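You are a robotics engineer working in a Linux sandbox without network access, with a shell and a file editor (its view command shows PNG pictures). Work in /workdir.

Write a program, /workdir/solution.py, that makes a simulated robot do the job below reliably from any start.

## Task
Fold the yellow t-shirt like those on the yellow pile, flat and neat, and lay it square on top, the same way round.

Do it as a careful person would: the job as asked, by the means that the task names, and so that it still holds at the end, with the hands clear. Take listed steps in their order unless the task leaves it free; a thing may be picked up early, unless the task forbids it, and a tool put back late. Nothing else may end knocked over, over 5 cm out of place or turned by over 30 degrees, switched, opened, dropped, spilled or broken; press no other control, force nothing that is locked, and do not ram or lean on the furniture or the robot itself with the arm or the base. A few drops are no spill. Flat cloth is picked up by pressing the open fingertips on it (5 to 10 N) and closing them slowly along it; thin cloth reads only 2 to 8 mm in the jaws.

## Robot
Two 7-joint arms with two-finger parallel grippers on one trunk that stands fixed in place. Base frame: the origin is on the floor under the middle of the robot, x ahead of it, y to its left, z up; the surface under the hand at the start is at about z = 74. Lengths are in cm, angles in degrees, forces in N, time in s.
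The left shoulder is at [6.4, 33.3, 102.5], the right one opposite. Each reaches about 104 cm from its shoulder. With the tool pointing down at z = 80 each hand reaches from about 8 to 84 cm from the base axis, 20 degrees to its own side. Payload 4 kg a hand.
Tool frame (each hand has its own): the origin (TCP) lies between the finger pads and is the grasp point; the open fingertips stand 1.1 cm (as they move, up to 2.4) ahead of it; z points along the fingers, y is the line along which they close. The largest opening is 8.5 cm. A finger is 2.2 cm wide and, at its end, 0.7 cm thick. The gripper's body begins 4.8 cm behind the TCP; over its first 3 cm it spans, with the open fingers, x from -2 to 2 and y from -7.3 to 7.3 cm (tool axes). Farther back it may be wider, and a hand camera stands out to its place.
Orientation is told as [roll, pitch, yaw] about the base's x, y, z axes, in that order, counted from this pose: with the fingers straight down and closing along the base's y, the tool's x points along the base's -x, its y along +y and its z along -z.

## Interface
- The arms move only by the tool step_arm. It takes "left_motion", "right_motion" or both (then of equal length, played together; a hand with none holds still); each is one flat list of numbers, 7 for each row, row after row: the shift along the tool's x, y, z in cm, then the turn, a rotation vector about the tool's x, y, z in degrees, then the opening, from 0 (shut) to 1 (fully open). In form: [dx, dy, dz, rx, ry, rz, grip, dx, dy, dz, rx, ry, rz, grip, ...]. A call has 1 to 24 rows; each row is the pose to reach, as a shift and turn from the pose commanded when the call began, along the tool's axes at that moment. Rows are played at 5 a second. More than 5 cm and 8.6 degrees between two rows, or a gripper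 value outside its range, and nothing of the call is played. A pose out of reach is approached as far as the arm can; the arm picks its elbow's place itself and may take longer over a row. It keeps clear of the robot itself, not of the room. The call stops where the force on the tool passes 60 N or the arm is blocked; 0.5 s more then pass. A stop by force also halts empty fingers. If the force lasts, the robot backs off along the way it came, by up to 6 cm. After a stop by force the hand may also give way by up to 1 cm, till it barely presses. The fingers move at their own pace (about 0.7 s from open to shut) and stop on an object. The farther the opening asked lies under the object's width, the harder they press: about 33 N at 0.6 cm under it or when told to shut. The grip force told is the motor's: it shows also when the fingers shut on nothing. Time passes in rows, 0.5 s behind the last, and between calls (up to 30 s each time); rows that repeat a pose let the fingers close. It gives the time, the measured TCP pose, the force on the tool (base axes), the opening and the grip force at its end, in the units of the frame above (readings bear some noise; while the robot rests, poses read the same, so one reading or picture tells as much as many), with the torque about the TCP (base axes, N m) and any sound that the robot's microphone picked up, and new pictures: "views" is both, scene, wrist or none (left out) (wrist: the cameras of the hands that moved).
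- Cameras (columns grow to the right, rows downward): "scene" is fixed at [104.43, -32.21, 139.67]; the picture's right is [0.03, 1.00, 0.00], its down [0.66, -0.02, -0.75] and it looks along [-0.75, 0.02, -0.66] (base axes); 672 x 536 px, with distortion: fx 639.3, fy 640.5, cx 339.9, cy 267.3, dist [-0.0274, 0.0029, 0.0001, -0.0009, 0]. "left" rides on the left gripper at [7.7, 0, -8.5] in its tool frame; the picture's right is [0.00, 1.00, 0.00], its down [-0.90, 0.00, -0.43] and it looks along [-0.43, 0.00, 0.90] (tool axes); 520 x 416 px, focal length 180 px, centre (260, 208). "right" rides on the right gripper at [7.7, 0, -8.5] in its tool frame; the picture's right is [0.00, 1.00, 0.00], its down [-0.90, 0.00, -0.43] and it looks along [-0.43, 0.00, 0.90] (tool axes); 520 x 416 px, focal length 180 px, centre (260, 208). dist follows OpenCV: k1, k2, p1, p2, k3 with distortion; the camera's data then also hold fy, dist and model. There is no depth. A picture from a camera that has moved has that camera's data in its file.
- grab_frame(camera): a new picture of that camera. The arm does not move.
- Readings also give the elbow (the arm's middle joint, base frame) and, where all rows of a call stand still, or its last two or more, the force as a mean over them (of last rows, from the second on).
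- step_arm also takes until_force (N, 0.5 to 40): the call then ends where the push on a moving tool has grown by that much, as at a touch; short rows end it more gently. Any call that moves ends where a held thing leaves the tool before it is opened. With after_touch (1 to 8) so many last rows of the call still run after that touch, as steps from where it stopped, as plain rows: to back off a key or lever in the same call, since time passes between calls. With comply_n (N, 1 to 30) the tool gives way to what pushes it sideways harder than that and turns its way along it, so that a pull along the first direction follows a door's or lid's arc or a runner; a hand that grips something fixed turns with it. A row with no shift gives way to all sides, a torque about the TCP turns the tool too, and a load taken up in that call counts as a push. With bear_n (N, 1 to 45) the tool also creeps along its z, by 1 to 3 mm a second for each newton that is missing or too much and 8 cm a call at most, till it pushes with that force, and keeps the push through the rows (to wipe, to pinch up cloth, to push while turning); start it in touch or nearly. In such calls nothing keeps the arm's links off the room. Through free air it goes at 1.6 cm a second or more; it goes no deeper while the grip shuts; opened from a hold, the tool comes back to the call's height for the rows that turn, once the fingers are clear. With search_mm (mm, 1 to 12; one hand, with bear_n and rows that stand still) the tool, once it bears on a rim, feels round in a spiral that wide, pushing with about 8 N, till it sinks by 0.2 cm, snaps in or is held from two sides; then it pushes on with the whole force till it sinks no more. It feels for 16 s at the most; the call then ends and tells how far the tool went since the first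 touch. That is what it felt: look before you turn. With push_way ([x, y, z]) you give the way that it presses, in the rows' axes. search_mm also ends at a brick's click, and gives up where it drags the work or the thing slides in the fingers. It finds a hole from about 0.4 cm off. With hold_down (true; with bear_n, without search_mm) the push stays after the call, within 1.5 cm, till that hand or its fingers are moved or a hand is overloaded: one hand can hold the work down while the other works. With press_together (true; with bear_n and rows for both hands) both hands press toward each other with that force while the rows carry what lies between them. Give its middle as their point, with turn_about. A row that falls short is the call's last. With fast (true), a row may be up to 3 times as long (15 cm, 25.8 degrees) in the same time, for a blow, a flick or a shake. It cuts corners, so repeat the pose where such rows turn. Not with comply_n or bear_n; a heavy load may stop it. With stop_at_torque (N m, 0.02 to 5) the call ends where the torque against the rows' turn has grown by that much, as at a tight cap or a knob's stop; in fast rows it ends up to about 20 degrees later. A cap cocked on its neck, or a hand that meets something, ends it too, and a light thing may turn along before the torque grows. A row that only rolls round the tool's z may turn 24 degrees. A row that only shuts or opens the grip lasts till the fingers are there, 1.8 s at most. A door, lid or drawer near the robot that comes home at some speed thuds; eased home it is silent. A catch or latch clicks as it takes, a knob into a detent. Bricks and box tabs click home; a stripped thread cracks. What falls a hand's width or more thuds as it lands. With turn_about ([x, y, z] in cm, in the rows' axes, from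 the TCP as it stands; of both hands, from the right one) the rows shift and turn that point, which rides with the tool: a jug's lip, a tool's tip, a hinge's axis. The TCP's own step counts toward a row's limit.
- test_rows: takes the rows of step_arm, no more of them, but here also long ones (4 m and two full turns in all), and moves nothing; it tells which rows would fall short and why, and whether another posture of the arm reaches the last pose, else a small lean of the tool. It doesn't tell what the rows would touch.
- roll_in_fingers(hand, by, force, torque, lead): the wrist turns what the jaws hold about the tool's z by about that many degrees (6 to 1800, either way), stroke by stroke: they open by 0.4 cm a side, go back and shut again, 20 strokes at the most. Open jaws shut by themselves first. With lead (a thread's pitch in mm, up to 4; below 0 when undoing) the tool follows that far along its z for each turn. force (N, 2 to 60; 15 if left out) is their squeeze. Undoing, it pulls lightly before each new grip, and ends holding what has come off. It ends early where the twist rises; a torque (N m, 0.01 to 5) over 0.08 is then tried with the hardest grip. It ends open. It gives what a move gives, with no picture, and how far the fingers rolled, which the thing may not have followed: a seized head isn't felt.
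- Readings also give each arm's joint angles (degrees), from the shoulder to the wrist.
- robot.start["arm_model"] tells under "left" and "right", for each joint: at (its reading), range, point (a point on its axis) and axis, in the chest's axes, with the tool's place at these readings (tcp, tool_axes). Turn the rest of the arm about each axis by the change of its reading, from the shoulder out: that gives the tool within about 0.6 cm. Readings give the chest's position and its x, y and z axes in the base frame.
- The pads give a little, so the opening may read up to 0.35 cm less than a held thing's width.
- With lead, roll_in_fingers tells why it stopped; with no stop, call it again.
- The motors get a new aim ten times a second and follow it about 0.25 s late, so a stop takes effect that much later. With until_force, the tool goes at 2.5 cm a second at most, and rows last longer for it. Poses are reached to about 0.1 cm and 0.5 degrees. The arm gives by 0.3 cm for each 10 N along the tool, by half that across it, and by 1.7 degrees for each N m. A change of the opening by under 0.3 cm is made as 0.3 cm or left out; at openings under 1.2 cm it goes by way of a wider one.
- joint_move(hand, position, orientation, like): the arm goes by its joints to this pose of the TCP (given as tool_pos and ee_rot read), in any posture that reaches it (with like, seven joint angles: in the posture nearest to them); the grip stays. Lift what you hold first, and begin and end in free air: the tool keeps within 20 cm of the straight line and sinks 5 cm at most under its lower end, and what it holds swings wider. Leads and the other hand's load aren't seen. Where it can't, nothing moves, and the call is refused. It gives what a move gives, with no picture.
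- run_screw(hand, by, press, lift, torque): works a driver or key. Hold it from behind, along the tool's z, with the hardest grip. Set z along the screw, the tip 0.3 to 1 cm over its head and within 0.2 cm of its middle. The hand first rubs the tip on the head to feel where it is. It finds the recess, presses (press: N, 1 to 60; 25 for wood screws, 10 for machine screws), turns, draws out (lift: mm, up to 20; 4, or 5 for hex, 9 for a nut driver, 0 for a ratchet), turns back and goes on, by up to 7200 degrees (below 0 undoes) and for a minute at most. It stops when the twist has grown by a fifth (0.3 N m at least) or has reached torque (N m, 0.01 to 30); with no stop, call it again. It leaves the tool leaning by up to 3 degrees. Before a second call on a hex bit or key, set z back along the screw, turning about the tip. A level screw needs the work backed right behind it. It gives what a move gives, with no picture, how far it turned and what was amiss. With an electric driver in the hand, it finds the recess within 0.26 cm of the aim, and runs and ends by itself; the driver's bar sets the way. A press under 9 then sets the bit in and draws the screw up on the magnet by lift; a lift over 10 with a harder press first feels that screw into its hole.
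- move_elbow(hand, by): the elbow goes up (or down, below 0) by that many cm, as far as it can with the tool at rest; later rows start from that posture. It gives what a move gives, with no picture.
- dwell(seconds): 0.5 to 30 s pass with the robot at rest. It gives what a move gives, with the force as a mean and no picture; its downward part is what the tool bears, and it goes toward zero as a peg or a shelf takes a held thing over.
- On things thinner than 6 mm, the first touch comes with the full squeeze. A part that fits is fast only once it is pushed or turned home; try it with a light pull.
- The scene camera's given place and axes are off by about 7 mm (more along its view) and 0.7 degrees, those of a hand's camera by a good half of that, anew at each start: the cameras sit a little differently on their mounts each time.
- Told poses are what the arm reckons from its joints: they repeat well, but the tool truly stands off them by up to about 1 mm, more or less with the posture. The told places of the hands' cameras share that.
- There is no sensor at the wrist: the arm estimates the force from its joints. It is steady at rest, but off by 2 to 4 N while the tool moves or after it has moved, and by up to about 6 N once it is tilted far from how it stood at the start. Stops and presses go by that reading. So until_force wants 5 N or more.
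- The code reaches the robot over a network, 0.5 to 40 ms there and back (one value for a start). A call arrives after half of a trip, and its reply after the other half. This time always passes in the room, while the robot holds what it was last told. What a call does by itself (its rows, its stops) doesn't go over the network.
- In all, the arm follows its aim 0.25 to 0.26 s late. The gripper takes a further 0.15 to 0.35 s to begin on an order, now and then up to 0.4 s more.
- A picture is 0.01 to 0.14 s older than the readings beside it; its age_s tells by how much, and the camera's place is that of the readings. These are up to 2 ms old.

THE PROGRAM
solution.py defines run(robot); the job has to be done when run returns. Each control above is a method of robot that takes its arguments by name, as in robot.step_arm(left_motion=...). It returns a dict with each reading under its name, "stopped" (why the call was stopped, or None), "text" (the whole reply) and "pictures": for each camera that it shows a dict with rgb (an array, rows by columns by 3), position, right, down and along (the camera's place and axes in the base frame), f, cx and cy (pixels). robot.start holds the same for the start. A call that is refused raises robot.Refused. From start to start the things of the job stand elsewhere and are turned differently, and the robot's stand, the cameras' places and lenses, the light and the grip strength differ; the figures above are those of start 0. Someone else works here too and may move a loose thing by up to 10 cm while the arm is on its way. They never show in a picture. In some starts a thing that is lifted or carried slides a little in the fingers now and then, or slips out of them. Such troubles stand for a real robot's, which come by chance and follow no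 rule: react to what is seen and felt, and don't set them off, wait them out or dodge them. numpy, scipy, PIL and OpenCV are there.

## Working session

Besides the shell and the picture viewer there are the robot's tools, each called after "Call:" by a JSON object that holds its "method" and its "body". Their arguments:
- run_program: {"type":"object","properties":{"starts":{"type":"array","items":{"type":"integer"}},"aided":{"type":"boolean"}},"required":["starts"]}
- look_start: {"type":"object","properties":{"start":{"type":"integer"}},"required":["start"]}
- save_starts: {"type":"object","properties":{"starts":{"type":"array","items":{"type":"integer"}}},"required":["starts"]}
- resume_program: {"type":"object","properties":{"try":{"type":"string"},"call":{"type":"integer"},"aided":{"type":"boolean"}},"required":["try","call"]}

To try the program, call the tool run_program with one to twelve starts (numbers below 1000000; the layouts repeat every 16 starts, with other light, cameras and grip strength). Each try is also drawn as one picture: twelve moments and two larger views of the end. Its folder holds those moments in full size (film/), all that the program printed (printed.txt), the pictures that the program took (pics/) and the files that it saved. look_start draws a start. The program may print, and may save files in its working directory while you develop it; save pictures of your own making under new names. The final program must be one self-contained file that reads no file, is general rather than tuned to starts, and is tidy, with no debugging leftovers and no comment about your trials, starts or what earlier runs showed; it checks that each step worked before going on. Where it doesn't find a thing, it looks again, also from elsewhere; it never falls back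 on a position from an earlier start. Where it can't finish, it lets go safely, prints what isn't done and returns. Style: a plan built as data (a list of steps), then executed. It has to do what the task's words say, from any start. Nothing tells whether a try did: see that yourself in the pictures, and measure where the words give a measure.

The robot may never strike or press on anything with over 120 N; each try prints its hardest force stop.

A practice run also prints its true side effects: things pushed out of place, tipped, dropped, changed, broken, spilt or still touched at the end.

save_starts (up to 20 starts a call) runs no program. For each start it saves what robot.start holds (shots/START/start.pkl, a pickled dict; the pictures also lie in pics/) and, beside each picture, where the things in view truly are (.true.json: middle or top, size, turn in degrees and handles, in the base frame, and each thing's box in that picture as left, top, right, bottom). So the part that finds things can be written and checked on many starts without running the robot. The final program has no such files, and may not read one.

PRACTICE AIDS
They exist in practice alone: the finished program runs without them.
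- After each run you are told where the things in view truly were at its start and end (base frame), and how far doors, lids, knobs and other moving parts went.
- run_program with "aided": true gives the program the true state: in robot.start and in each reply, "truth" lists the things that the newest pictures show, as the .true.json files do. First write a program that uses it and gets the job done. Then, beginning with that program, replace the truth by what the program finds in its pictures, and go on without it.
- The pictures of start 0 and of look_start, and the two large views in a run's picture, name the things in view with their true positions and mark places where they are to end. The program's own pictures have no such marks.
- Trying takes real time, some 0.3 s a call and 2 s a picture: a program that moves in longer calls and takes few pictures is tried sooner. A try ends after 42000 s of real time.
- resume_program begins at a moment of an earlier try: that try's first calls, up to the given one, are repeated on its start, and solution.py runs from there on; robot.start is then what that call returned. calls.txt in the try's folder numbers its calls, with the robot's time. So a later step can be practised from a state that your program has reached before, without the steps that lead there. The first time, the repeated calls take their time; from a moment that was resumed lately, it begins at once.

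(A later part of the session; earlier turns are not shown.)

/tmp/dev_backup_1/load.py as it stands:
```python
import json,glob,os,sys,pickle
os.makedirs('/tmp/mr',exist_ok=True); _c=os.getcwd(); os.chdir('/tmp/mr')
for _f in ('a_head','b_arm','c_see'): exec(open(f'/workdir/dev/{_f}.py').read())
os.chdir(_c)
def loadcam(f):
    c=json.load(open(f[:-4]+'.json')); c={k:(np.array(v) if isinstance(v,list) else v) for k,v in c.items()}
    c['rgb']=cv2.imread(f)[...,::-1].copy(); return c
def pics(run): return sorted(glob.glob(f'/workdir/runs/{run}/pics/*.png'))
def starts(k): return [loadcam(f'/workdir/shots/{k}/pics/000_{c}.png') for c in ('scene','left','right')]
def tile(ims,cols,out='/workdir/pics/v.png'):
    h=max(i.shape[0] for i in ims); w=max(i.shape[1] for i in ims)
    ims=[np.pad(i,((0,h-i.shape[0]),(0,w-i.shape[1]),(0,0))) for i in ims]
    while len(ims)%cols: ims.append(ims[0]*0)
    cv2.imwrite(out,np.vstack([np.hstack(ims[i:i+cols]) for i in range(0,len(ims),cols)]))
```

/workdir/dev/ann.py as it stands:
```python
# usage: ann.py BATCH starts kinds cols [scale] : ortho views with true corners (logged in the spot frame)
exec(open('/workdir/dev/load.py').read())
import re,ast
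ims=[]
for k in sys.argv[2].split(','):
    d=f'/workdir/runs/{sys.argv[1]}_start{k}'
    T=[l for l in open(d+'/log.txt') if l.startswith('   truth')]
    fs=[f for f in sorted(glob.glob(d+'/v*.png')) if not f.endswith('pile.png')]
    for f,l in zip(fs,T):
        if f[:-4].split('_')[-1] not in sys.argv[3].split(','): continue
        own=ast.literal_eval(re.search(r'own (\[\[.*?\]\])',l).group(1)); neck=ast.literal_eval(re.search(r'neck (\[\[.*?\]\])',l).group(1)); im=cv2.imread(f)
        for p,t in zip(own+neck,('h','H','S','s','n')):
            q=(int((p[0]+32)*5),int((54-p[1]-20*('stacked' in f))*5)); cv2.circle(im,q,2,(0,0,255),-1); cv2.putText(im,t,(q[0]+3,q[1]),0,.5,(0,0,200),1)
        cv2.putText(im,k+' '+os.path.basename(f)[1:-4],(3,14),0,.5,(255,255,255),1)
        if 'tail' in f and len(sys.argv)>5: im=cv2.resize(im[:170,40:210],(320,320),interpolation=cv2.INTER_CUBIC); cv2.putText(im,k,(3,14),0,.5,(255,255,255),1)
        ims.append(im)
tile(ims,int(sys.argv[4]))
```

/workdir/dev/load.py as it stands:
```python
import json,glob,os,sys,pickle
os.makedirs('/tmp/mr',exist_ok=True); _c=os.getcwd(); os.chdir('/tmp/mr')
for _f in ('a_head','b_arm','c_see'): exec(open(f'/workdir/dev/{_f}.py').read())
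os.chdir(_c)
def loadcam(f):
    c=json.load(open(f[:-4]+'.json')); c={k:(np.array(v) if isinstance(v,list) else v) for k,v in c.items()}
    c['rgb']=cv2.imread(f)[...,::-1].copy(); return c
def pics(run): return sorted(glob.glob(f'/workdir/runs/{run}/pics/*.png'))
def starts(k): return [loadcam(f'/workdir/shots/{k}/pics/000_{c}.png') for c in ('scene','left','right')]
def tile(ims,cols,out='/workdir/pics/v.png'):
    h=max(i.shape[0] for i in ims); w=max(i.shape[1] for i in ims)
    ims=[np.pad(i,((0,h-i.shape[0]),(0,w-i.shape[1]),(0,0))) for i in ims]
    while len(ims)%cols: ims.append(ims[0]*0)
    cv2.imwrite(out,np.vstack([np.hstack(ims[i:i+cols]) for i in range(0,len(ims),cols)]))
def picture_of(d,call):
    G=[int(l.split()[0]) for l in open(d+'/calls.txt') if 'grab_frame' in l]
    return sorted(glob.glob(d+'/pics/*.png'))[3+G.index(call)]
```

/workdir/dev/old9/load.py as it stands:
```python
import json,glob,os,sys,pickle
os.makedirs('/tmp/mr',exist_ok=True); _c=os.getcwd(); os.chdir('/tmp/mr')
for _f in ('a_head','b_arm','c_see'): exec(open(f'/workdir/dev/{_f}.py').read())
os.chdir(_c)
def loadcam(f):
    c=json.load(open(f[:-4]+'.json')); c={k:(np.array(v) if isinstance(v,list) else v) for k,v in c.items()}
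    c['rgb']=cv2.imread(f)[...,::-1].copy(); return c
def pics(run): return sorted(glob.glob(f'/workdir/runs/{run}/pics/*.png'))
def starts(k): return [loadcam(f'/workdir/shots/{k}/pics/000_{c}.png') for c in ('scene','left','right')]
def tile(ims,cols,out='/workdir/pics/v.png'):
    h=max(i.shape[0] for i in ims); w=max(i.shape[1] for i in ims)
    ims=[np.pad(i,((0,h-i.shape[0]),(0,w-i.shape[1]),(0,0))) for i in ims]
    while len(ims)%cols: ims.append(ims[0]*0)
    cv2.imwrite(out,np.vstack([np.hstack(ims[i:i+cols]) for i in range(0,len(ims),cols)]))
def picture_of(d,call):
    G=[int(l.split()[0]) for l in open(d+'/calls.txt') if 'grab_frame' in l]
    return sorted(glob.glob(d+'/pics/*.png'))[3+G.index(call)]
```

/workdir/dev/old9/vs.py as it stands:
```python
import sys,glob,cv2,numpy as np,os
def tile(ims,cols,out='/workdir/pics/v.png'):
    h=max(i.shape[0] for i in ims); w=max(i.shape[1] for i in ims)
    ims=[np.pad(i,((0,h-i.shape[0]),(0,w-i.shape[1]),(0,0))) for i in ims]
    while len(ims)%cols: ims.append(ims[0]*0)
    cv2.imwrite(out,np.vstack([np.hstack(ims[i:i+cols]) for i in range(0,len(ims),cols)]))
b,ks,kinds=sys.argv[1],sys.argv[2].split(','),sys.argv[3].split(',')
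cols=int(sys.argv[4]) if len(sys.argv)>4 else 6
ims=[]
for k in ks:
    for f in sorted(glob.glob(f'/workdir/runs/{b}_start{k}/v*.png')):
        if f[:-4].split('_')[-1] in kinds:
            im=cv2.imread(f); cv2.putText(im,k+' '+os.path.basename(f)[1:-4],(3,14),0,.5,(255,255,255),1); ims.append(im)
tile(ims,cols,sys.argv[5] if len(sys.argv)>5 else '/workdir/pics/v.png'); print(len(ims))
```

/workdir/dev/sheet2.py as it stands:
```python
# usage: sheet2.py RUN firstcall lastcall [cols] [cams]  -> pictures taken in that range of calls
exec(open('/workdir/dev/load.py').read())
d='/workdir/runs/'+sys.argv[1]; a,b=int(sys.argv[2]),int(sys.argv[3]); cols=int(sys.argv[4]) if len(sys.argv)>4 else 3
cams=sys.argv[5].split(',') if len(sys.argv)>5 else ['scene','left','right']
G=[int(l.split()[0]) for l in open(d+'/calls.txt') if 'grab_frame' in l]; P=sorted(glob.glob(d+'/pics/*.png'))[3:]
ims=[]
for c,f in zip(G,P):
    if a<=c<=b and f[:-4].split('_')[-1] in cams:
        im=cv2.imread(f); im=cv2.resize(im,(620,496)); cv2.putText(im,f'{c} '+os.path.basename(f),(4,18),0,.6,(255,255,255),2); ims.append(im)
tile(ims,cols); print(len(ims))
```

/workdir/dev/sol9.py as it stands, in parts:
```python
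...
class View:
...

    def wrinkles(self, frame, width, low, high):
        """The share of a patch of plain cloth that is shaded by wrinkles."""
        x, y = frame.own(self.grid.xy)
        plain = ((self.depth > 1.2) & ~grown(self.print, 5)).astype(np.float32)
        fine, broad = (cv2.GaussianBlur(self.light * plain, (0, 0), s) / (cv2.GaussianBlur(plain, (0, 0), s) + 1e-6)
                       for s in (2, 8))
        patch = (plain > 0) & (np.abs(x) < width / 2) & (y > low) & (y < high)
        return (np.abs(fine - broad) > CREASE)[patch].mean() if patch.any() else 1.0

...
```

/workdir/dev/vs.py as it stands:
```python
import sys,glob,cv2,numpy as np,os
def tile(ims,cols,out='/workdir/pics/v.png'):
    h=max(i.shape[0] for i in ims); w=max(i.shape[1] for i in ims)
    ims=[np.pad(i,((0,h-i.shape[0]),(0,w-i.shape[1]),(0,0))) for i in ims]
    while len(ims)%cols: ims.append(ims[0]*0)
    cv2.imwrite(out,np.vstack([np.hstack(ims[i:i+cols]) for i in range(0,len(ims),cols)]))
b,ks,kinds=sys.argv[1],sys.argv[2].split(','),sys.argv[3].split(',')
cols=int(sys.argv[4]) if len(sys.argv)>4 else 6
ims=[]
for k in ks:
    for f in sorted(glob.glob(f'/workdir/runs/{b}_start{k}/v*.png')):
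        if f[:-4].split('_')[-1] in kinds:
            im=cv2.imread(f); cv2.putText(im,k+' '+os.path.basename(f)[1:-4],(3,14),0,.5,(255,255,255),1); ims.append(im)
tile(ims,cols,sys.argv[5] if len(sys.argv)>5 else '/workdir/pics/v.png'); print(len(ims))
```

```bash
cd /workdir; for k in 16 17 18 19 21 22 24 25 26 29 30 31; do echo "--- $k"; grep -h "tauten\|FLAT\|SETBACK\|HALVED near\|^   corner\|pinch " runs/009_start$k/log.txt | sed -E 's/ F \[.*\] w/ w/; s/   pinch (.)[a-z]* at.* lean (-?[0-9]+) .*width ([0-9.]+).*/\1\3/; s/   tauten/T/; s/taut True/!/; s/taut False//; s/ at \[.*//; s/wrinkles/wr/; s/^\[[0-9]+\] //; s/   SETBACK/SB/' | cut -c1-90 | tr '\n' '|' | sed 's/|t=/\n   t=/g'; echo; done
```

```text
--- 16
r0.32|l0.28|T 38.9 -> 48.4  w 0.28 0.32|   corner [-13.8, 13.7] 23.6|r0.2|T 21.8 -> 28.0 ! w 0.28 0.2
   t=104.3 FLAT top 1.06 max 2.5 low 2.26 wr 0.34 area 1174 print 71|l0.28|r0.32|T 17.0 -> 18.9 ! w 0.28 0.32
   t=138.1 FLAT top 1.25 max 5.9 low 2.45 wr 0.30 area 1156 print 70|l0.24|r0.2|T 19.3 -> 27.0 ! w 0.24 0.2
   t=171.7 FLAT top 0.35 max 1.3 low 0.42 wr 0.31 area 1366 print 86|l0.36|r0.24|T 26.7 -> 31.0 ! w 0.36 0.24
   t=199.3 FLAT top 0.21 max 0.7 low 0.36 wr 0.18 area 1447 print 89|l0.24|r0.4|T 27.8 -> 31.7 ! w 0.24 0.4
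   t=228.0 HALVED near 20.0 far [40.8, 42.8, 41.9, 39.2] sides [16.9, 14.8] crooked 0.03 wr 0|SB the halves do not lie neatly on each other
   t=234.8 FLAT top 2.15 max 4.0 low 12.42 wr 0.23 area 787 print 88|l0.52|r0.64|T 23.7 -> 31.3 ! w 0.52 0.0|SB the cloth has slipped from the fingers|
--- 17
r0.21|l0.53|T 39.1 -> 48.5  w 0.27 0.23|   corner [-10.3, 11.4] 23.1|r0.21|T 21.4 -> 26.8 ! w 0.23 0.21
   t=117.8 FLAT top 1.30 max 2.4 low 2.42 wr 0.41 area 1125 print 59|l0.21|r0.36|T 17.1 -> 26.3 ! w 0.21 0.36
   t=151.7 FLAT top 0.97 max 2.8 low 2.49 wr 0.30 area 1124 print 72|l0.27|r0.23|T 22.4 -> 28.2 ! w 0.27 0.23
   t=180.6 FLAT top 0.86 max 2.2 low 1.95 wr 0.44 area 1175 print 78|l0.4|r0.27|T 16.2 -> 20.0 ! w 0.36 0.27
   t=214.6 FLAT top 0.90 max 3.2 low 2.93 wr 0.40 area 1096 print 71|l0.27|r0.21|T 18.2 -> 20.6 ! w 0.27 0.21
   t=246.4 FLAT top 1.03 max 2.4 low 2.41 wr 0.58 area 1092 print 32|l0.27|r0.32|T 19.4 -> 22.9 ! w 0.27 0.32
   t=275.6 FLAT top 1.16 max 2.7 low 2.44 wr 0.43 area 1120 print 56|SB the shirt does not come to lie flat|
--- 18
r0.2|l0.24|T 39.7 -> 48.2 ! w 0.24 0.2|SB an arm fell short|SB an arm fell short|SB an arm fell short|SB an arm fell short|SB an arm fell short|SB an arm fell short|SB an arm fell short|
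--- 19
r0.25|l0.29|T 37.9 -> 48.9  w 0.29 0.21|SB an arm fell short|SB an arm fell short|SB an arm fell short|SB an arm fell short|SB an arm fell short|SB an arm fell short|SB an arm fell short|
--- 21
r0.2|l0.4|T 37.6 -> 47.2 ! w 0.44 0.2|   corner [-13.9, 15.3] 18.7|r0.35|T 17.2 -> 21.9 ! w 0.4 0.35|SB stopped in row 7 (left hand): the held thing left the tool; the commanded pose is now t|l0.4|T 40.9 -> 48.8  w 0.44 0.15|   corner [-7.7, -0.9] 31.4|SB an arm fell short|r0.33|l0.44|T 38.4 -> 46.6 ! w 0.44 0.33|   corner [-2.4, 9.6] 25.9|r0.44|T 25.5 -> 30.3 ! w 0.44 0.44
   t=270.9 FLAT top 3.99 max 8.3 low 4.57 wr 0.61 area 690 print 54|SB the shirt does not come to lie flat|
--- 22
r0.46|l0.27|T 39.1 -> 48.9  w 0.3 0.49|   corner [-6.5, 4.7] 26.7|r0.19|T 25.3 -> 30.1 ! w 0.27 0.19
   t=122.3 FLAT top 0.67 max 1.4 low 1.45 wr 0.12 area 1278 print 74|l0.19|r0.27|T 25.5 -> 27.9 ! w 0.19 0.27
   t=155.6 FLAT top 0.28 max 1.0 low 0.38 wr 0.08 area 1413 print 86|l0.34|r0.3|T 28.0 -> 31.5 ! w 0.34 0.3
   t=184.3 HALVED near 22.8 far [45.9, 45.4, 45.0, 44.9] sides [15.7, 17.9] crooked 0.07 wr 0
   t=188.7 HALVED near 22.9 far [46.0, 45.5, 45.2, 45.0] sides [15.8, 17.9] crooked 0.05 wr 0|l0.49|r0.27|
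--- 24
r0.24|l0.27|T 36.2 -> 47.8  w 0.32 0.24|   corner [-16.0, 23.0] 23.9|r0.19|T 22.3 -> 26.4 ! w 0.27 0.19
   t=114.1 FLAT top 1.19 max 2.9 low 3.17 wr 0.56 area 1035 print 6|SB the shirt does not come to lie flat|r0.24|l0.35|T 37.3 -> 45.5 ! w 0.35 0.24|   corner [-12.8, 24.3] 20.6|r0.24|T 18.5 -> 21.6 ! w 0.35 0.24|SB an arm fell short|r0.49|l0.19|T 36.4 -> 48.0  w 0.24 0.51|   corner [-2.3, 11.0] 33.5|r0.24|T 33.4 -> 37.7 ! w 0.19 0.24
   t=301.3 FLAT top 1.84 max 4.8 low 5.70 wr 0.44 area 880 print 1|SB the shirt does not come to lie flat|
--- 25
r0.48|l0.48|T 36.7 -> 45.8 ! w 0.52 0.48|   corner [-13.9, 13.5] 23.3|r0.24|T 21.7 -> 25.2 ! w 0.32 0.24
   t=135.4 FLAT top 0.98 max 2.3 low 1.44 wr 0.12 area 1224 print 72|l0.28|r0.36|T 20.0 -> 24.9 ! w 0.24 0.24|SB the cloth has slipped from the fingers|r0.48|l0.36|T 34.0 -> 40.9 ! w 0.36 0.32|   corner [-14.2, 9.9] 26.1|r0.28|T 24.6 -> 29.6 ! w 0.36 0.28
   t=251.1 FLAT top 1.60 max 3.9 low 5.77 wr 0.26 area 860 print 0|SB the shirt does not come to lie flat|
--- 26
r0.28|l0.28|T 37.6 -> 43.6 ! w 0.28 0.28|   corner [-17.3, 18.4] 21.5|r0.33|T 19.6 -> 24.4 ! w 0.28 0.33
   t=97.4 FLAT top 0.79 max 2.7 low 3.34 wr 0.32 area 1088 print 85|l0.12|r0.28|l0.25|T 17.9 -> 21.3 ! w 0.25 0.28
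   t=137.0 FLAT top 0.97 max 4.2 low 2.13 wr 0.27 area 1189 print 89|l0.35|r0.45|T 20.7 -> 26.0 ! w 0.35 0.45
   t=179.1 FLAT top 0.29 max 0.8 low 0.62 wr 0.10 area 1368 print 89|l0.33|r0.45|T 27.3 -> 31.1 ! w 0.35 0.47
   t=210.5 HALVED near 20.3 far [40.9, 41.5, 41.3, 39.6] sides [15.4, 16.5] crooked 0.12 wr 0|SB the halves do not lie neatly on each other
   t=217.7 FLAT top 3.41 max 5.3 low 5.70 wr 0.12 area 744 print 60|SB the shirt does not come to lie flat|r0.35|l0.33|T 30.1 -> 41.5  w 0.33 0.35|   corner [-12.0, 18.4] 21.1|r0.2|T 20.7 -> 25.5 ! w 0.33 0.2
   t=299.9 FLAT top 4.32 max 9.4 low 2.95 wr 0.18 area 763 print 0|SB the shirt does not come to lie flat|
--- 29
r0.32|l0.25|T 33.0 -> 44.7  w 0.29 0.32|   corner [-12.7, 7.2] 26.8|r0.25|T 26.0 -> 30.5 ! w 0.25 0.25
   t=114.9 FLAT top 0.49 max 1.5 low 0.35 wr 0.29 area 1396 print 73|l0.29|r0.29|T 26.6 -> 30.7 ! w 0.29 0.29
   t=143.8 FLAT top 0.28 max 0.6 low 0.39 wr 0.28 area 1439 print 74|l0.22|r0.22|T 26.0 -> 31.8 ! w 0.22 0.22
   t=171.6 FLAT top 0.25 max 0.7 low 0.41 wr 0.18 area 1409 print 83|l0.29|r0.32|T 27.7 -> 30.7 ! w 0.29 0.32
   t=198.0 HALVED near 22.3 far [44.8, 45.0, 44.2, 41.5] sides [15.8, 17.0] crooked 0.06 wr 0
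   t=202.1 HALVED near 22.2 far [44.7, 45.0, 44.2, 41.4] sides [15.8, 17.0] crooked 0.04 wr 0|l0.29|r0.58|
--- 30
r0.48|l0.45|T 37.2 -> 47.7 ! w 0.53 0.25|SB an arm fell short|r0.25|l0.36|T 41.7 -> 48.9  w 0.39 0.25|   corner [-13.6, 10.2] 24.3|r0.45|T 23.2 -> 29.7 ! w 0.39 0.45|SB stopped in row 19 (left hand): the held thing left the tool; the commanded pose is now |l0.45|T 33.2 -> 44.6  w 0.53 0.39|   corner [-5.1, 6.0] 26.6|l0.39|T 25.5 -> 34.4 ! w 0.39 0.36
   t=228.2 FLAT top 2.29 max 5.8 low 4.14 wr 0.25 area 838 print 0|SB the shirt does not come to lie flat|r0.25|l0.39|T 39.3 -> 48.8  w 0.25 0.25|   corner [-4.8, 6.6] 29.9|r0.36|T 29.6 -> 38.1 ! w 0.25 0.36
   t=325.6 FLAT top 1.11 max 4.8 low 2.34 wr 0.24 area 1239 print 49|SB the shirt does not come to lie flat|
--- 31
r0.23|l0.27|T 40.0 -> 48.6  w 0.27 0.23|   corner [-14.4, 14.8] 22.5|r0.27|T 20.9 -> 25.8 ! w 0.27 0.27
   t=126.5 FLAT top 0.71 max 1.4 low 1.55 wr 0.12 area 1244 print 85|l0.23|r0.23|T 24.4 -> 27.0 ! w 0.23 0.23
   t=155.2 FLAT top 0.26 max 0.9 low 0.48 wr 0.10 area 1472 print 84|l0.34|r0.46|T 27.5 -> 31.3 ! w 0.34 0.46
   t=183.8 HALVED near 21.0 far [41.9, 42.1, 43.6, 41.6] sides [15.9, 16.3] crooked 0.10 wr 0
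   t=187.3 HALVED near 21.0 far [41.8, 42.2, 43.6, 41.6] sides [15.9, 16.4] crooked 0.09 wr 0|l0.3|r0.34|
```

```bash
cd /workdir; python3 dev/vs.py 009 16,17,18,19,21,22,24,25,26,29,30,31 flat 7; python3 -c "
import cv2; im=cv2.imread('/workdir/pics/v.png'); print(im.shape); cv2.imwrite('/workdir/pics/v.png',cv2.resize(im,None,fx=.8,fy=.8,interpolation=cv2.INTER_AREA))"
```

```text
30
(1600, 2240, 3)
```

View /workdir/pics/v.png

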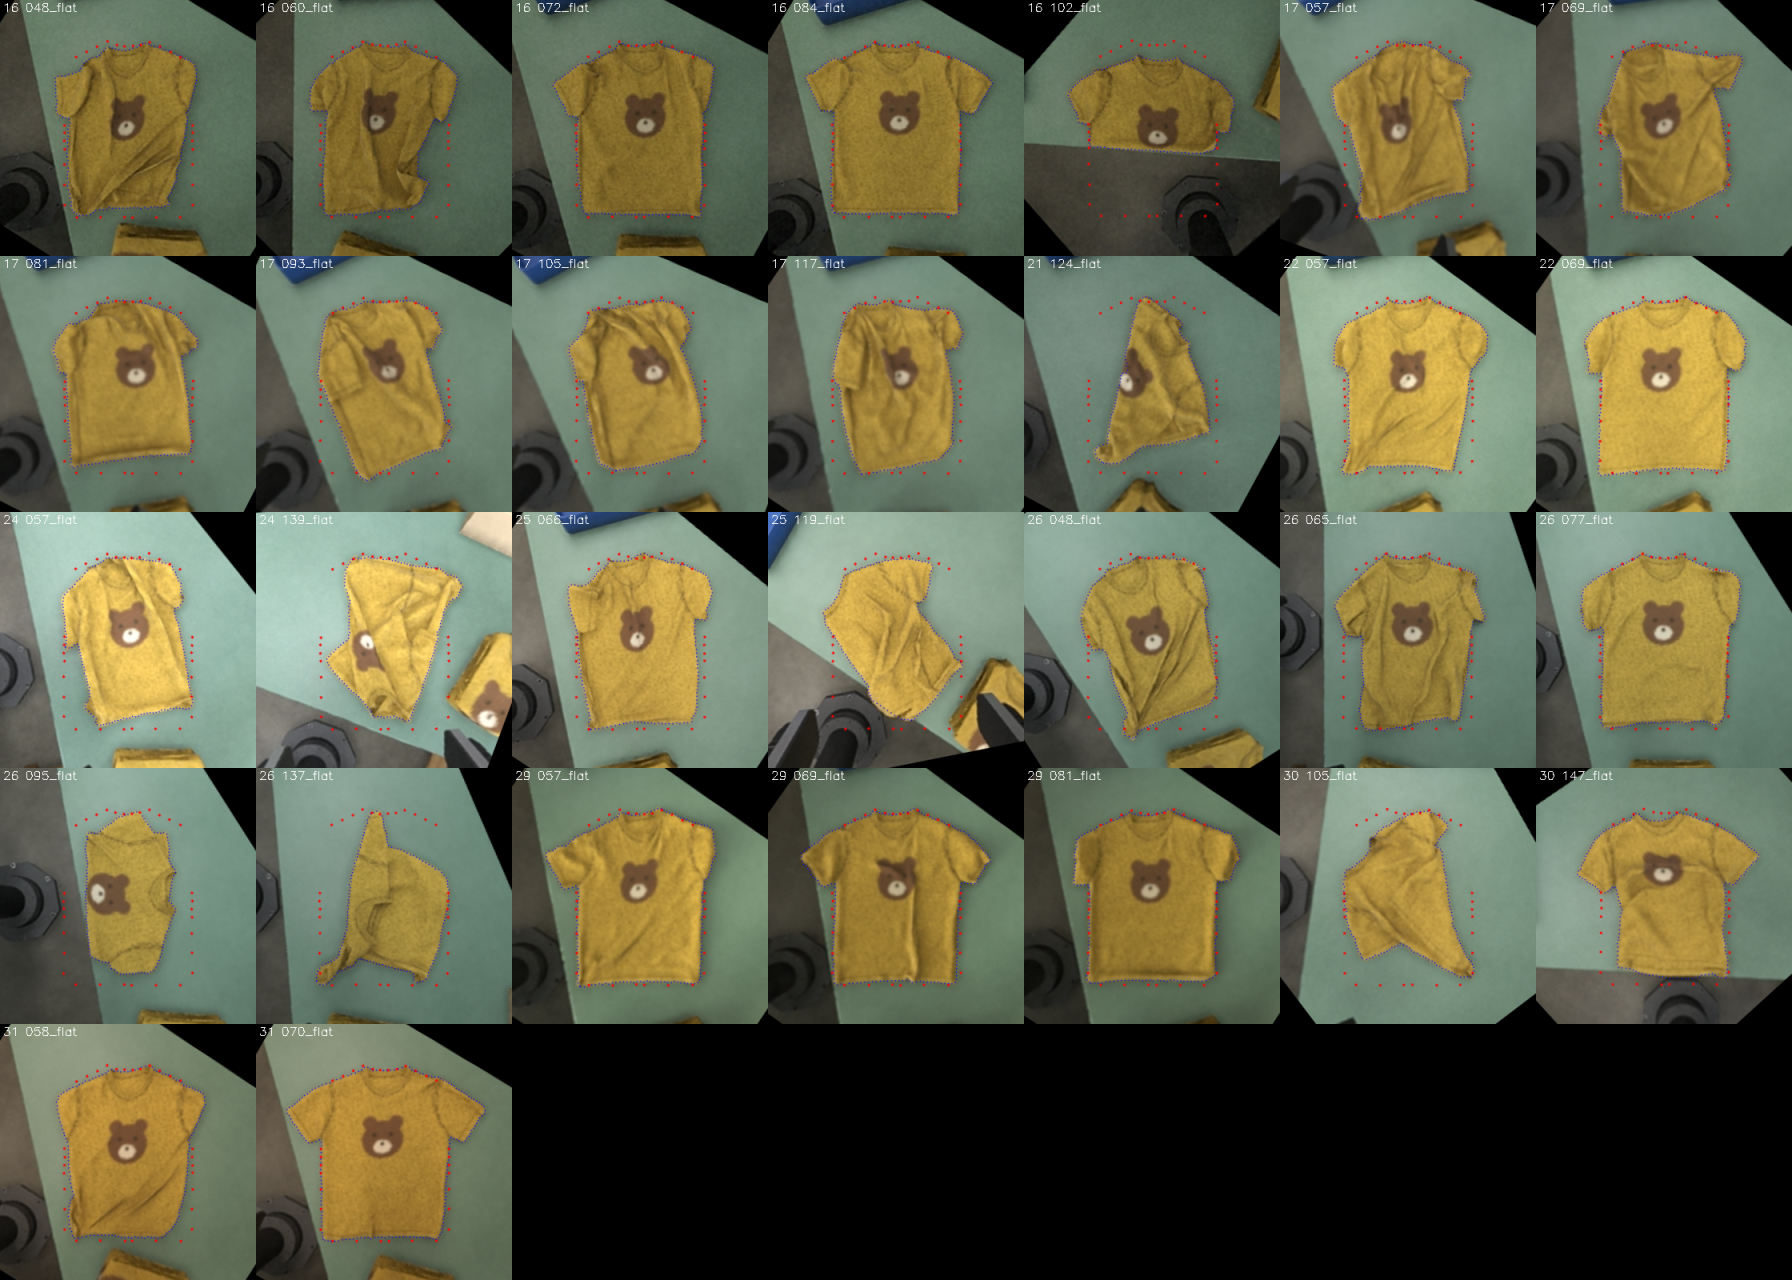

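```bash
cd /workdir; python3 dev/ann.py 009 21,24,25,26,30 tip,tail,corner 6; python3 -c "
import cv2; im=cv2.imread('/workdir/pics/v.png'); print(im.shape)"
```

```text
(2240, 1920, 3)
```

View /workdir/pics/v.png

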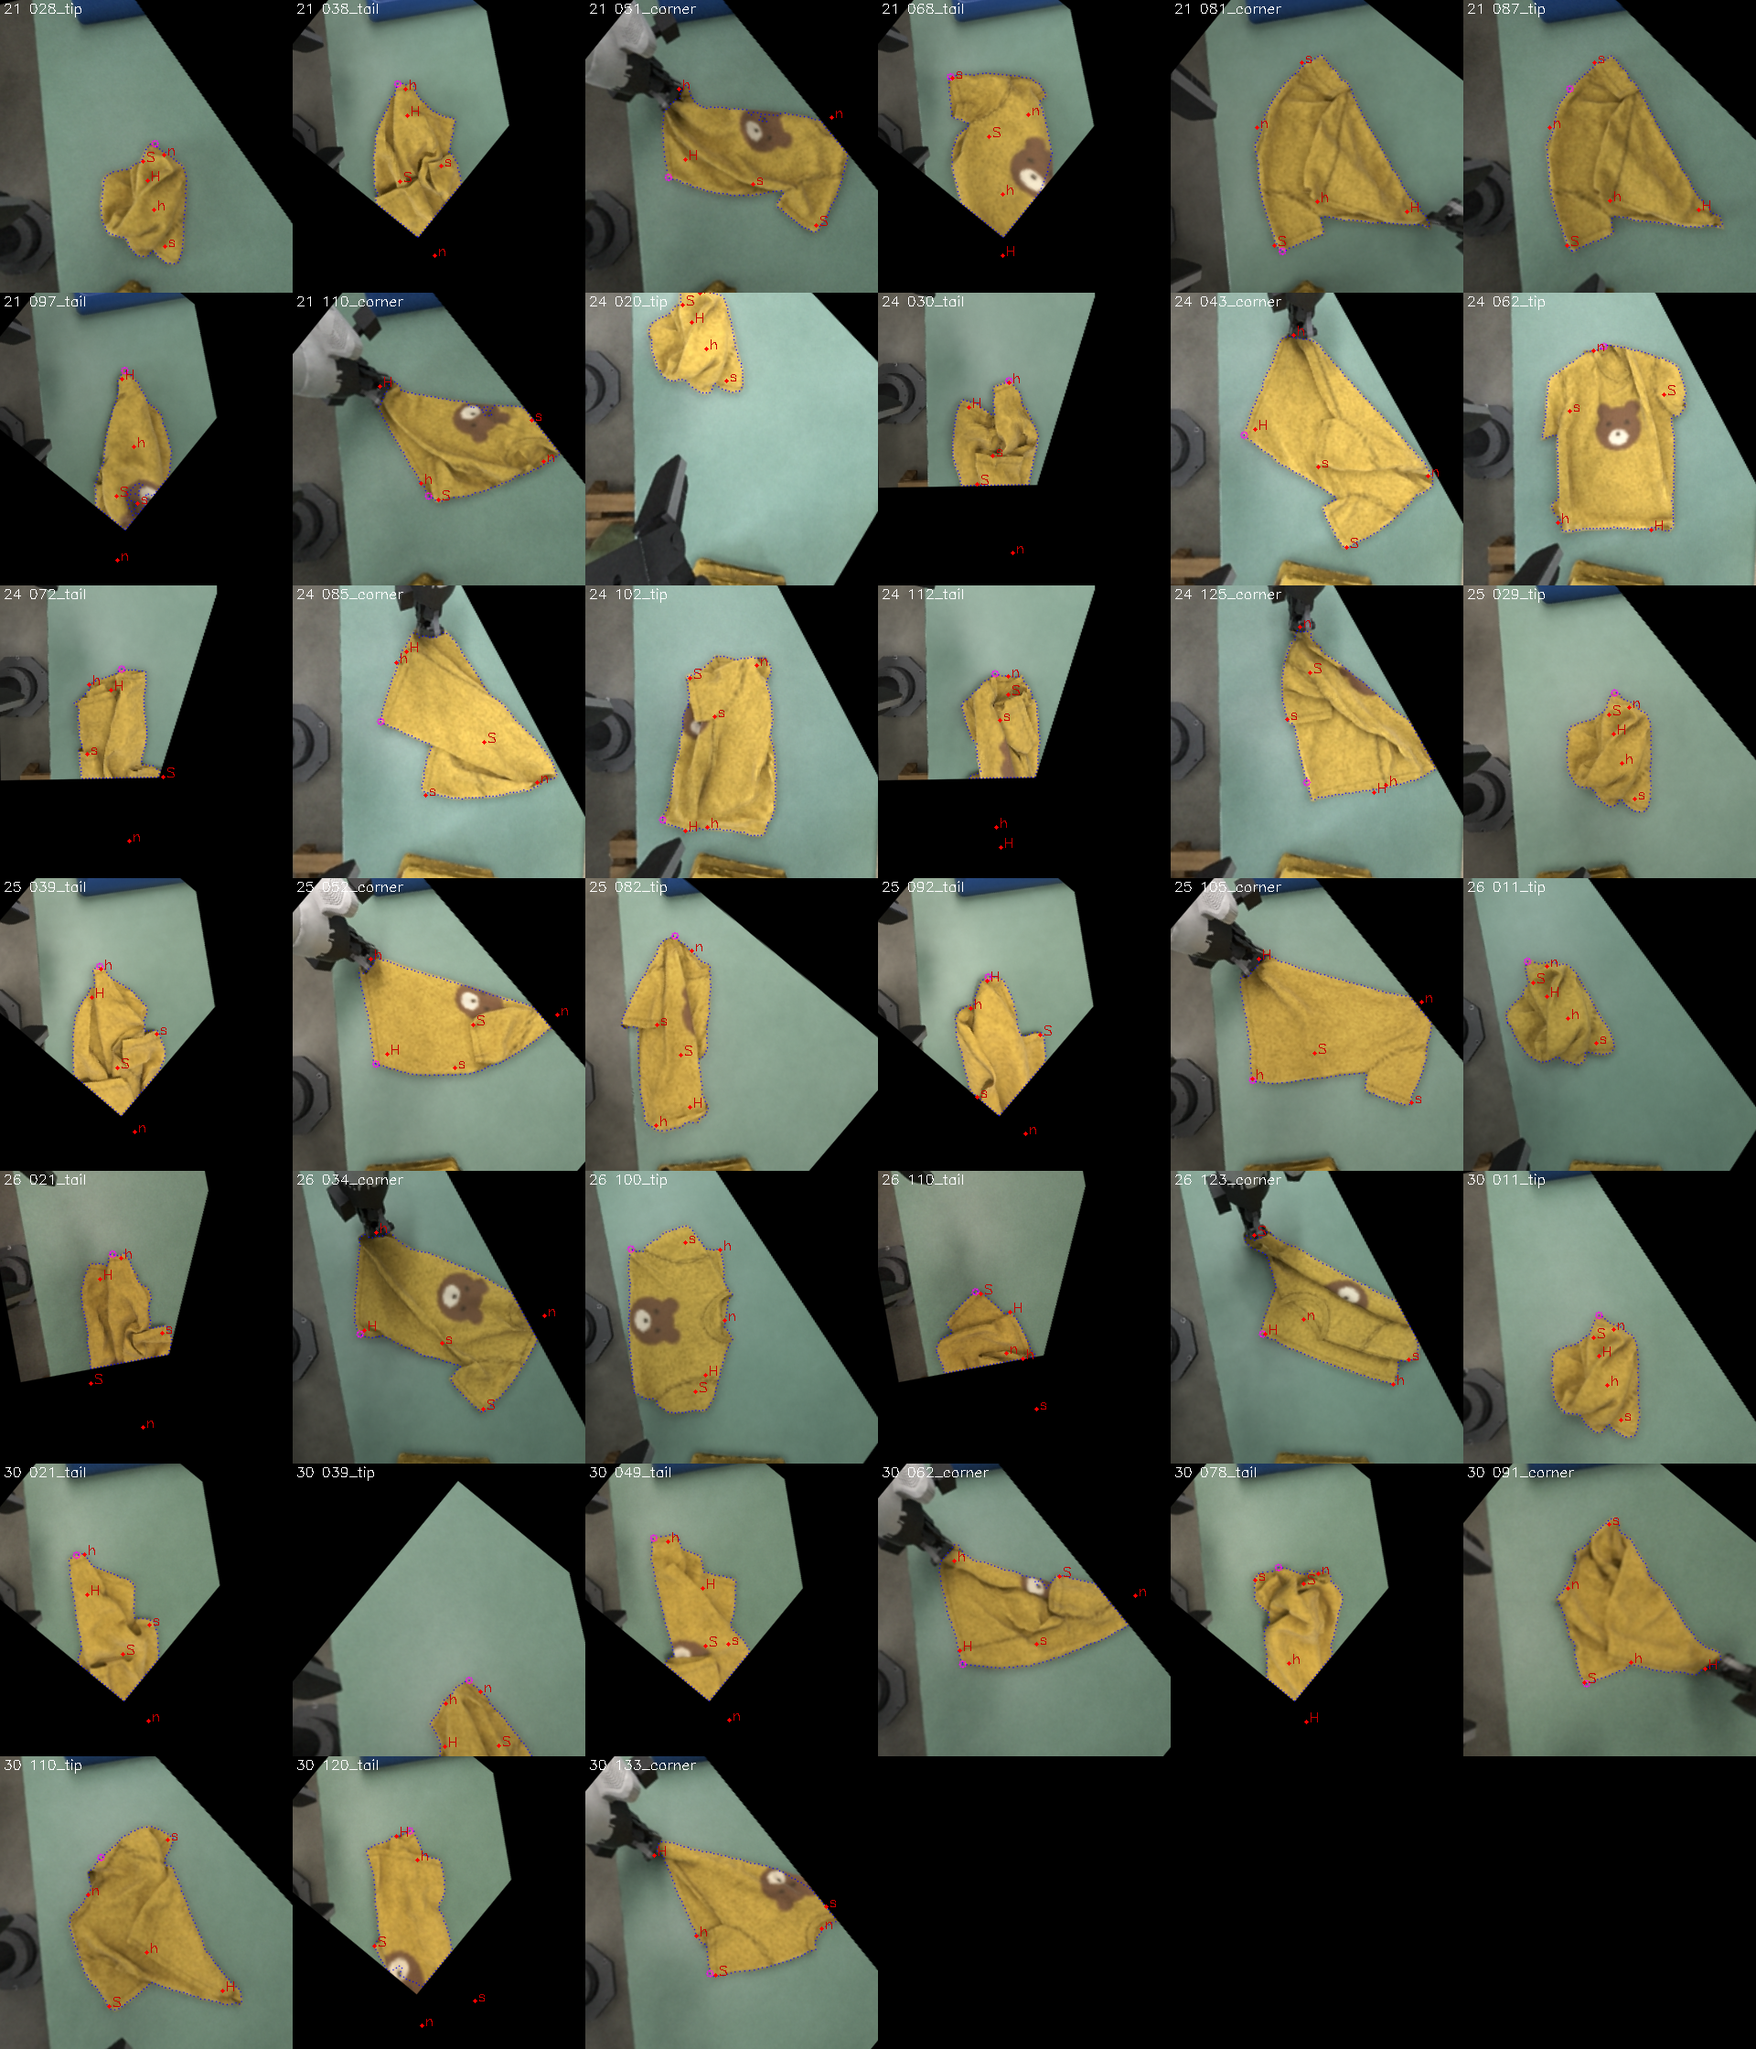

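```bash
cd /workdir; python3 dev/sheet2.py 009_start22 94 109 4; grep truth runs/009_start22/log.txt | grep -v pile | tail -3 | cut -c1-600; cat runs/009_start22/printed.txt
```

```text
11
   truth own [[-13.9, 44.7, 1.1], [14.9, 43.4, 0.2], [21.1, 31.9, 0.1], [-18.2, 32.2, 0.1]] neck [[1.6, 41.3, 0.6]] corners [[17.4, 22.6, 0.2], [16.7, 43.4, 1.0], [-13.9, 44.7, 1.1], [-15.0, 22.6, 0.5]] {'centre': [66.7, -46.6, 74.7], 'top_z': 77.5, 'lies_open': 0.52}
   truth own [[-14.0, 44.7, 1.1], [14.8, 43.5, 0.2], [21.0, 32.0, 0.1], [-18.3, 32.3, 0.1]] neck [[1.6, 41.4, 0.6]] corners [[17.4, 22.6, 0.2], [16.6, 43.5, 1.0], [-14.0, 44.7, 1.1], [-15.0, 22.6, 0.5]] {'centre': [66.7, -46.6, 74.7], 'top_z': 77.5, 'lies_open': 0.52}
   truth own [[-7.3, 9.4, 5.9], [-2.7, 9.4, 6.7], [-2.9, -3.9, 6.3], [-0.2, -3.6, 6.9]] neck [[0.8, 7.6, 8.0]] corners [[9.3, -8.6, 9.4], [7.4, 9.7, 6.6], [-10.1, 9.0, 5.1], [-11.4, -11.0, 7.2]] {'centre': [41.4, -53.9, 81.8], 'top_z': 86.1, 'lies_open': 0.26}
The shirt lies folded on the pile.
```

View /workdir/pics/v.png

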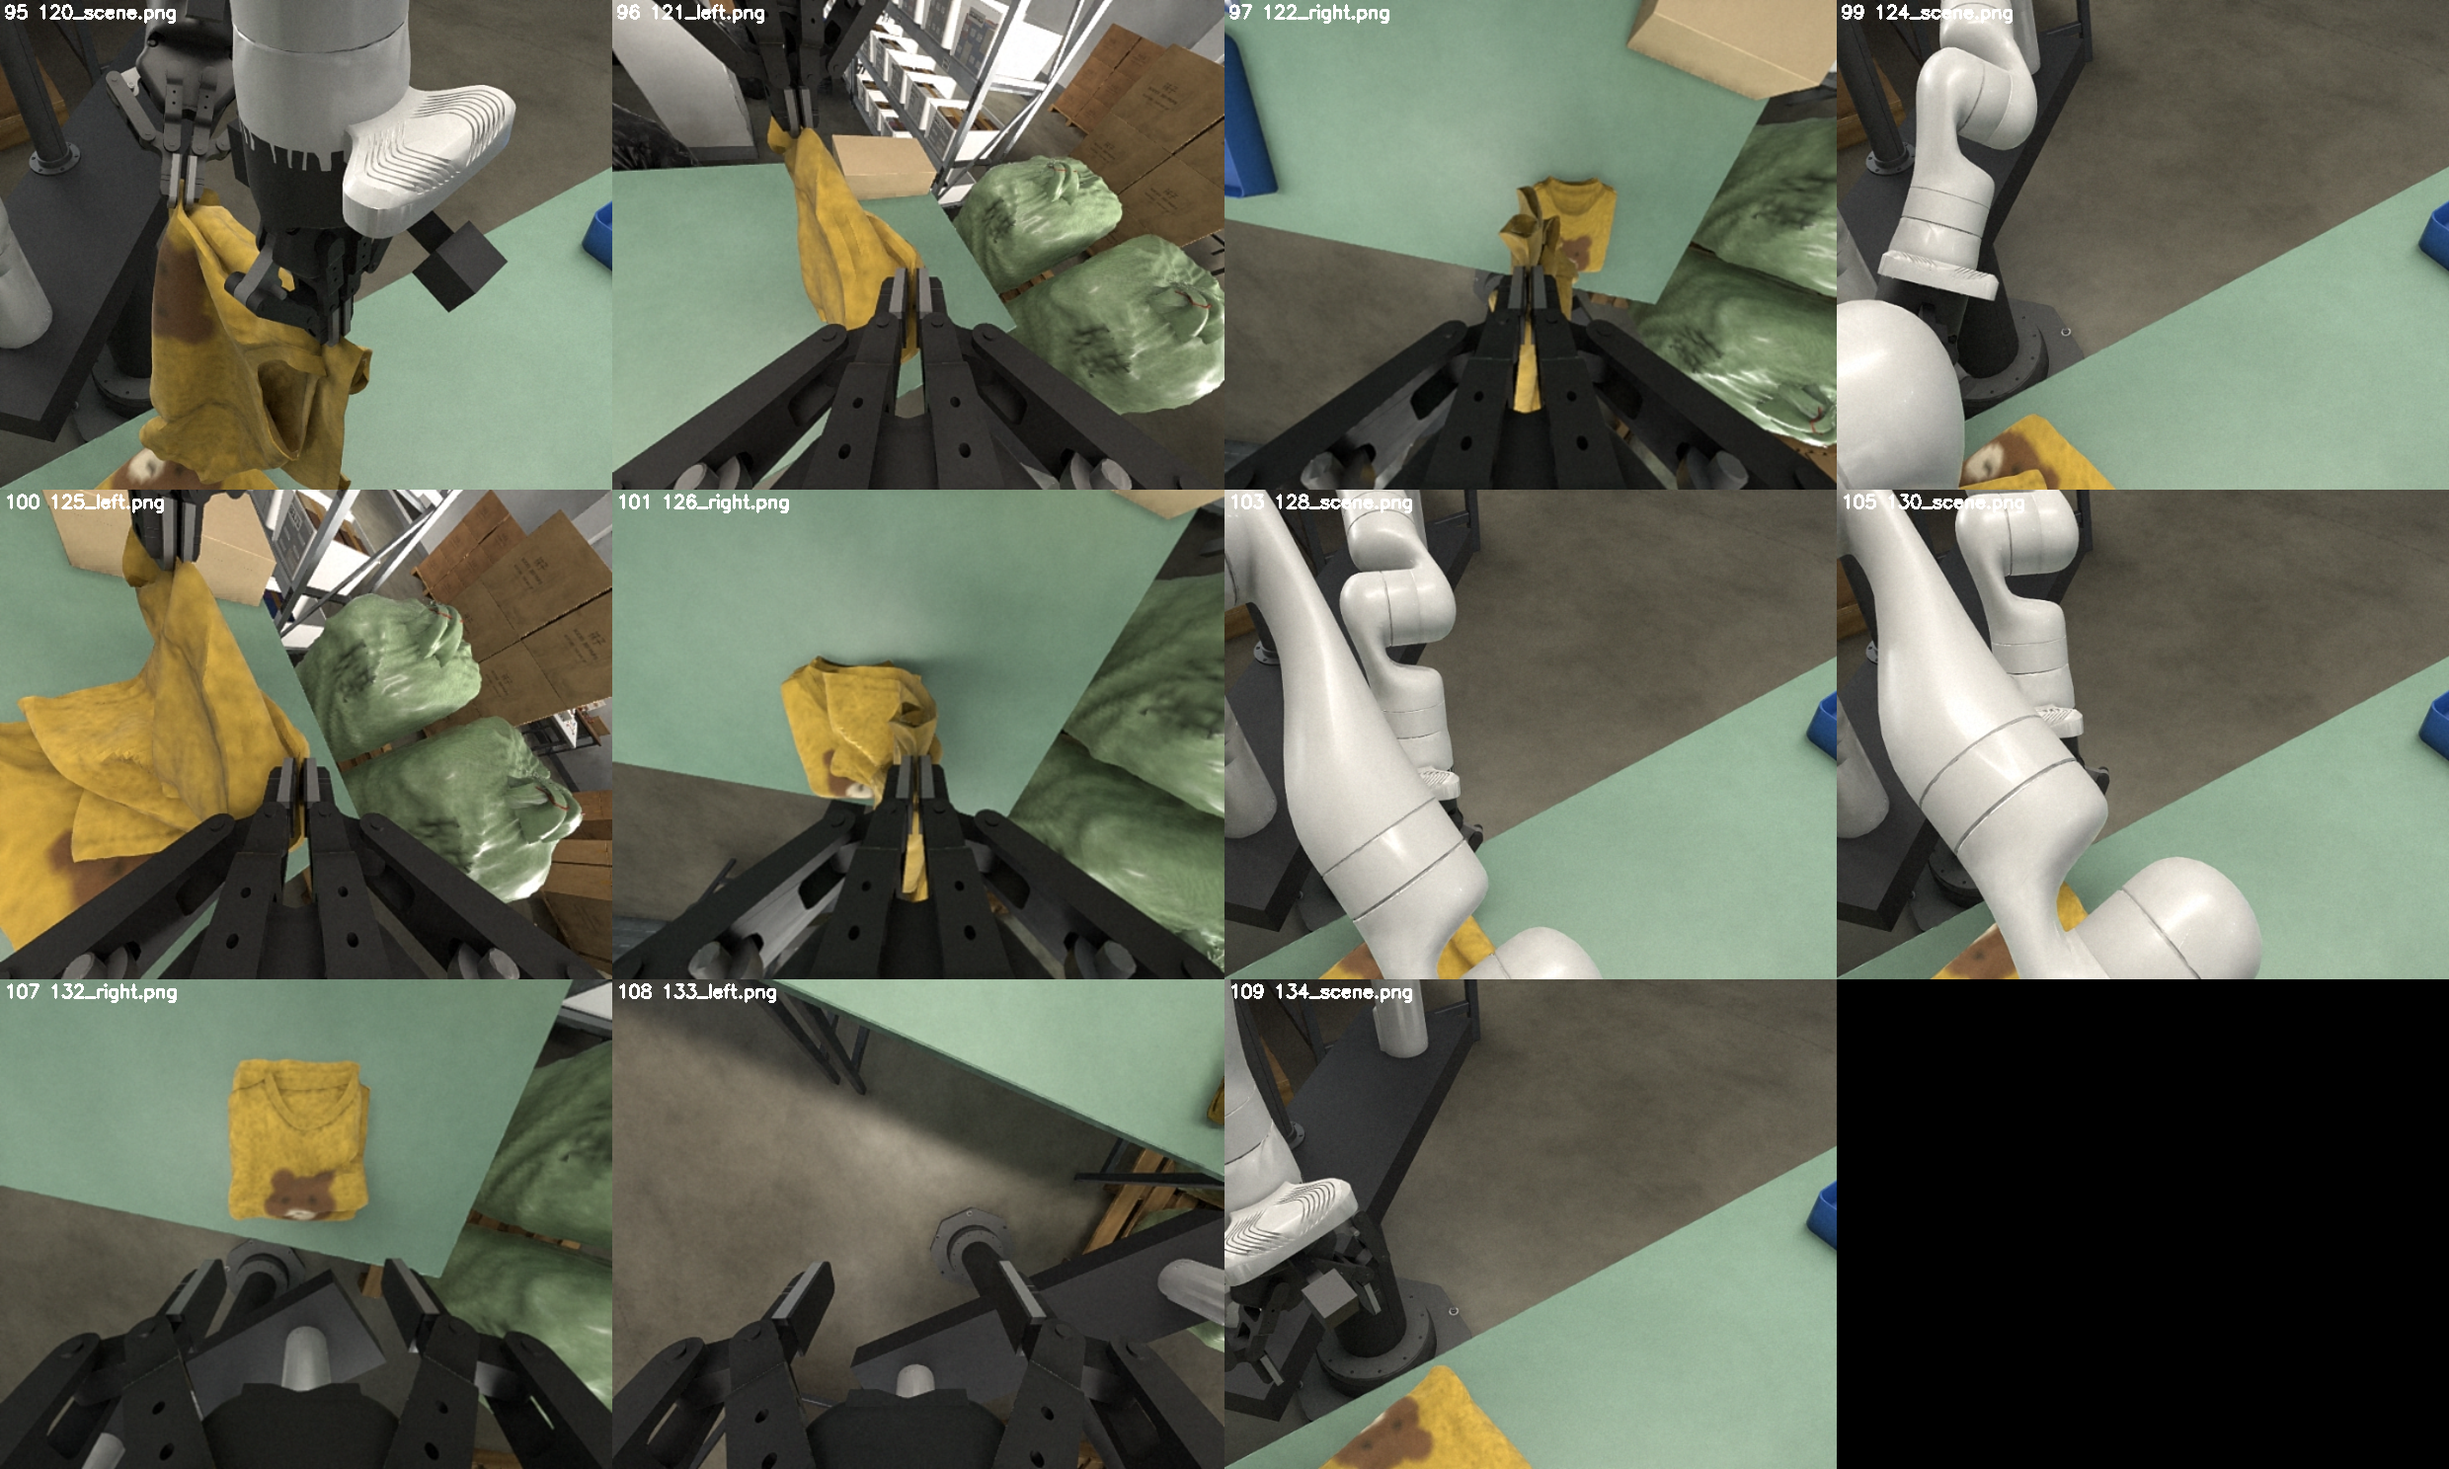

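```bash
cd /workdir; ls runs/009_start22/film; python3 - <<'EOF'
import cv2,glob,numpy as np
im=cv2.imread('/workdir/runs/009_start22/film.png'); print(im.shape)
P=sorted(glob.glob('/workdir/runs/009_start22/pics/*right.png'))
a=cv2.imread(P[-2]); b=cv2.imread(P[-1]); c=cv2.imread(P[2])
up=lambda x:cv2.resize(x[30:250,140:380],None,fx=2.5,fy=2.5,interpolation=cv2.INTER_CUBIC)
h=im.shape[0]; low=im[int(h*.55):]; row=np.hstack([up(c),up(a),up(b)]); low=cv2.resize(low,(row.shape[1],int(low.shape[0]*row.shape[1]/low.shape[1])))
cv2.imwrite('/workdir/pics/v.png',np.vstack([row,low]))
EOF
```

```text
00_0s.png
01_23s.png
02_45s.png
03_63s.png
04_82s.png
05_101s.png
06_119s.png
07_156s.png
08_184s.png
09_207s.png
10_219s.png
11_237s.png
(1000, 1280, 3)
```

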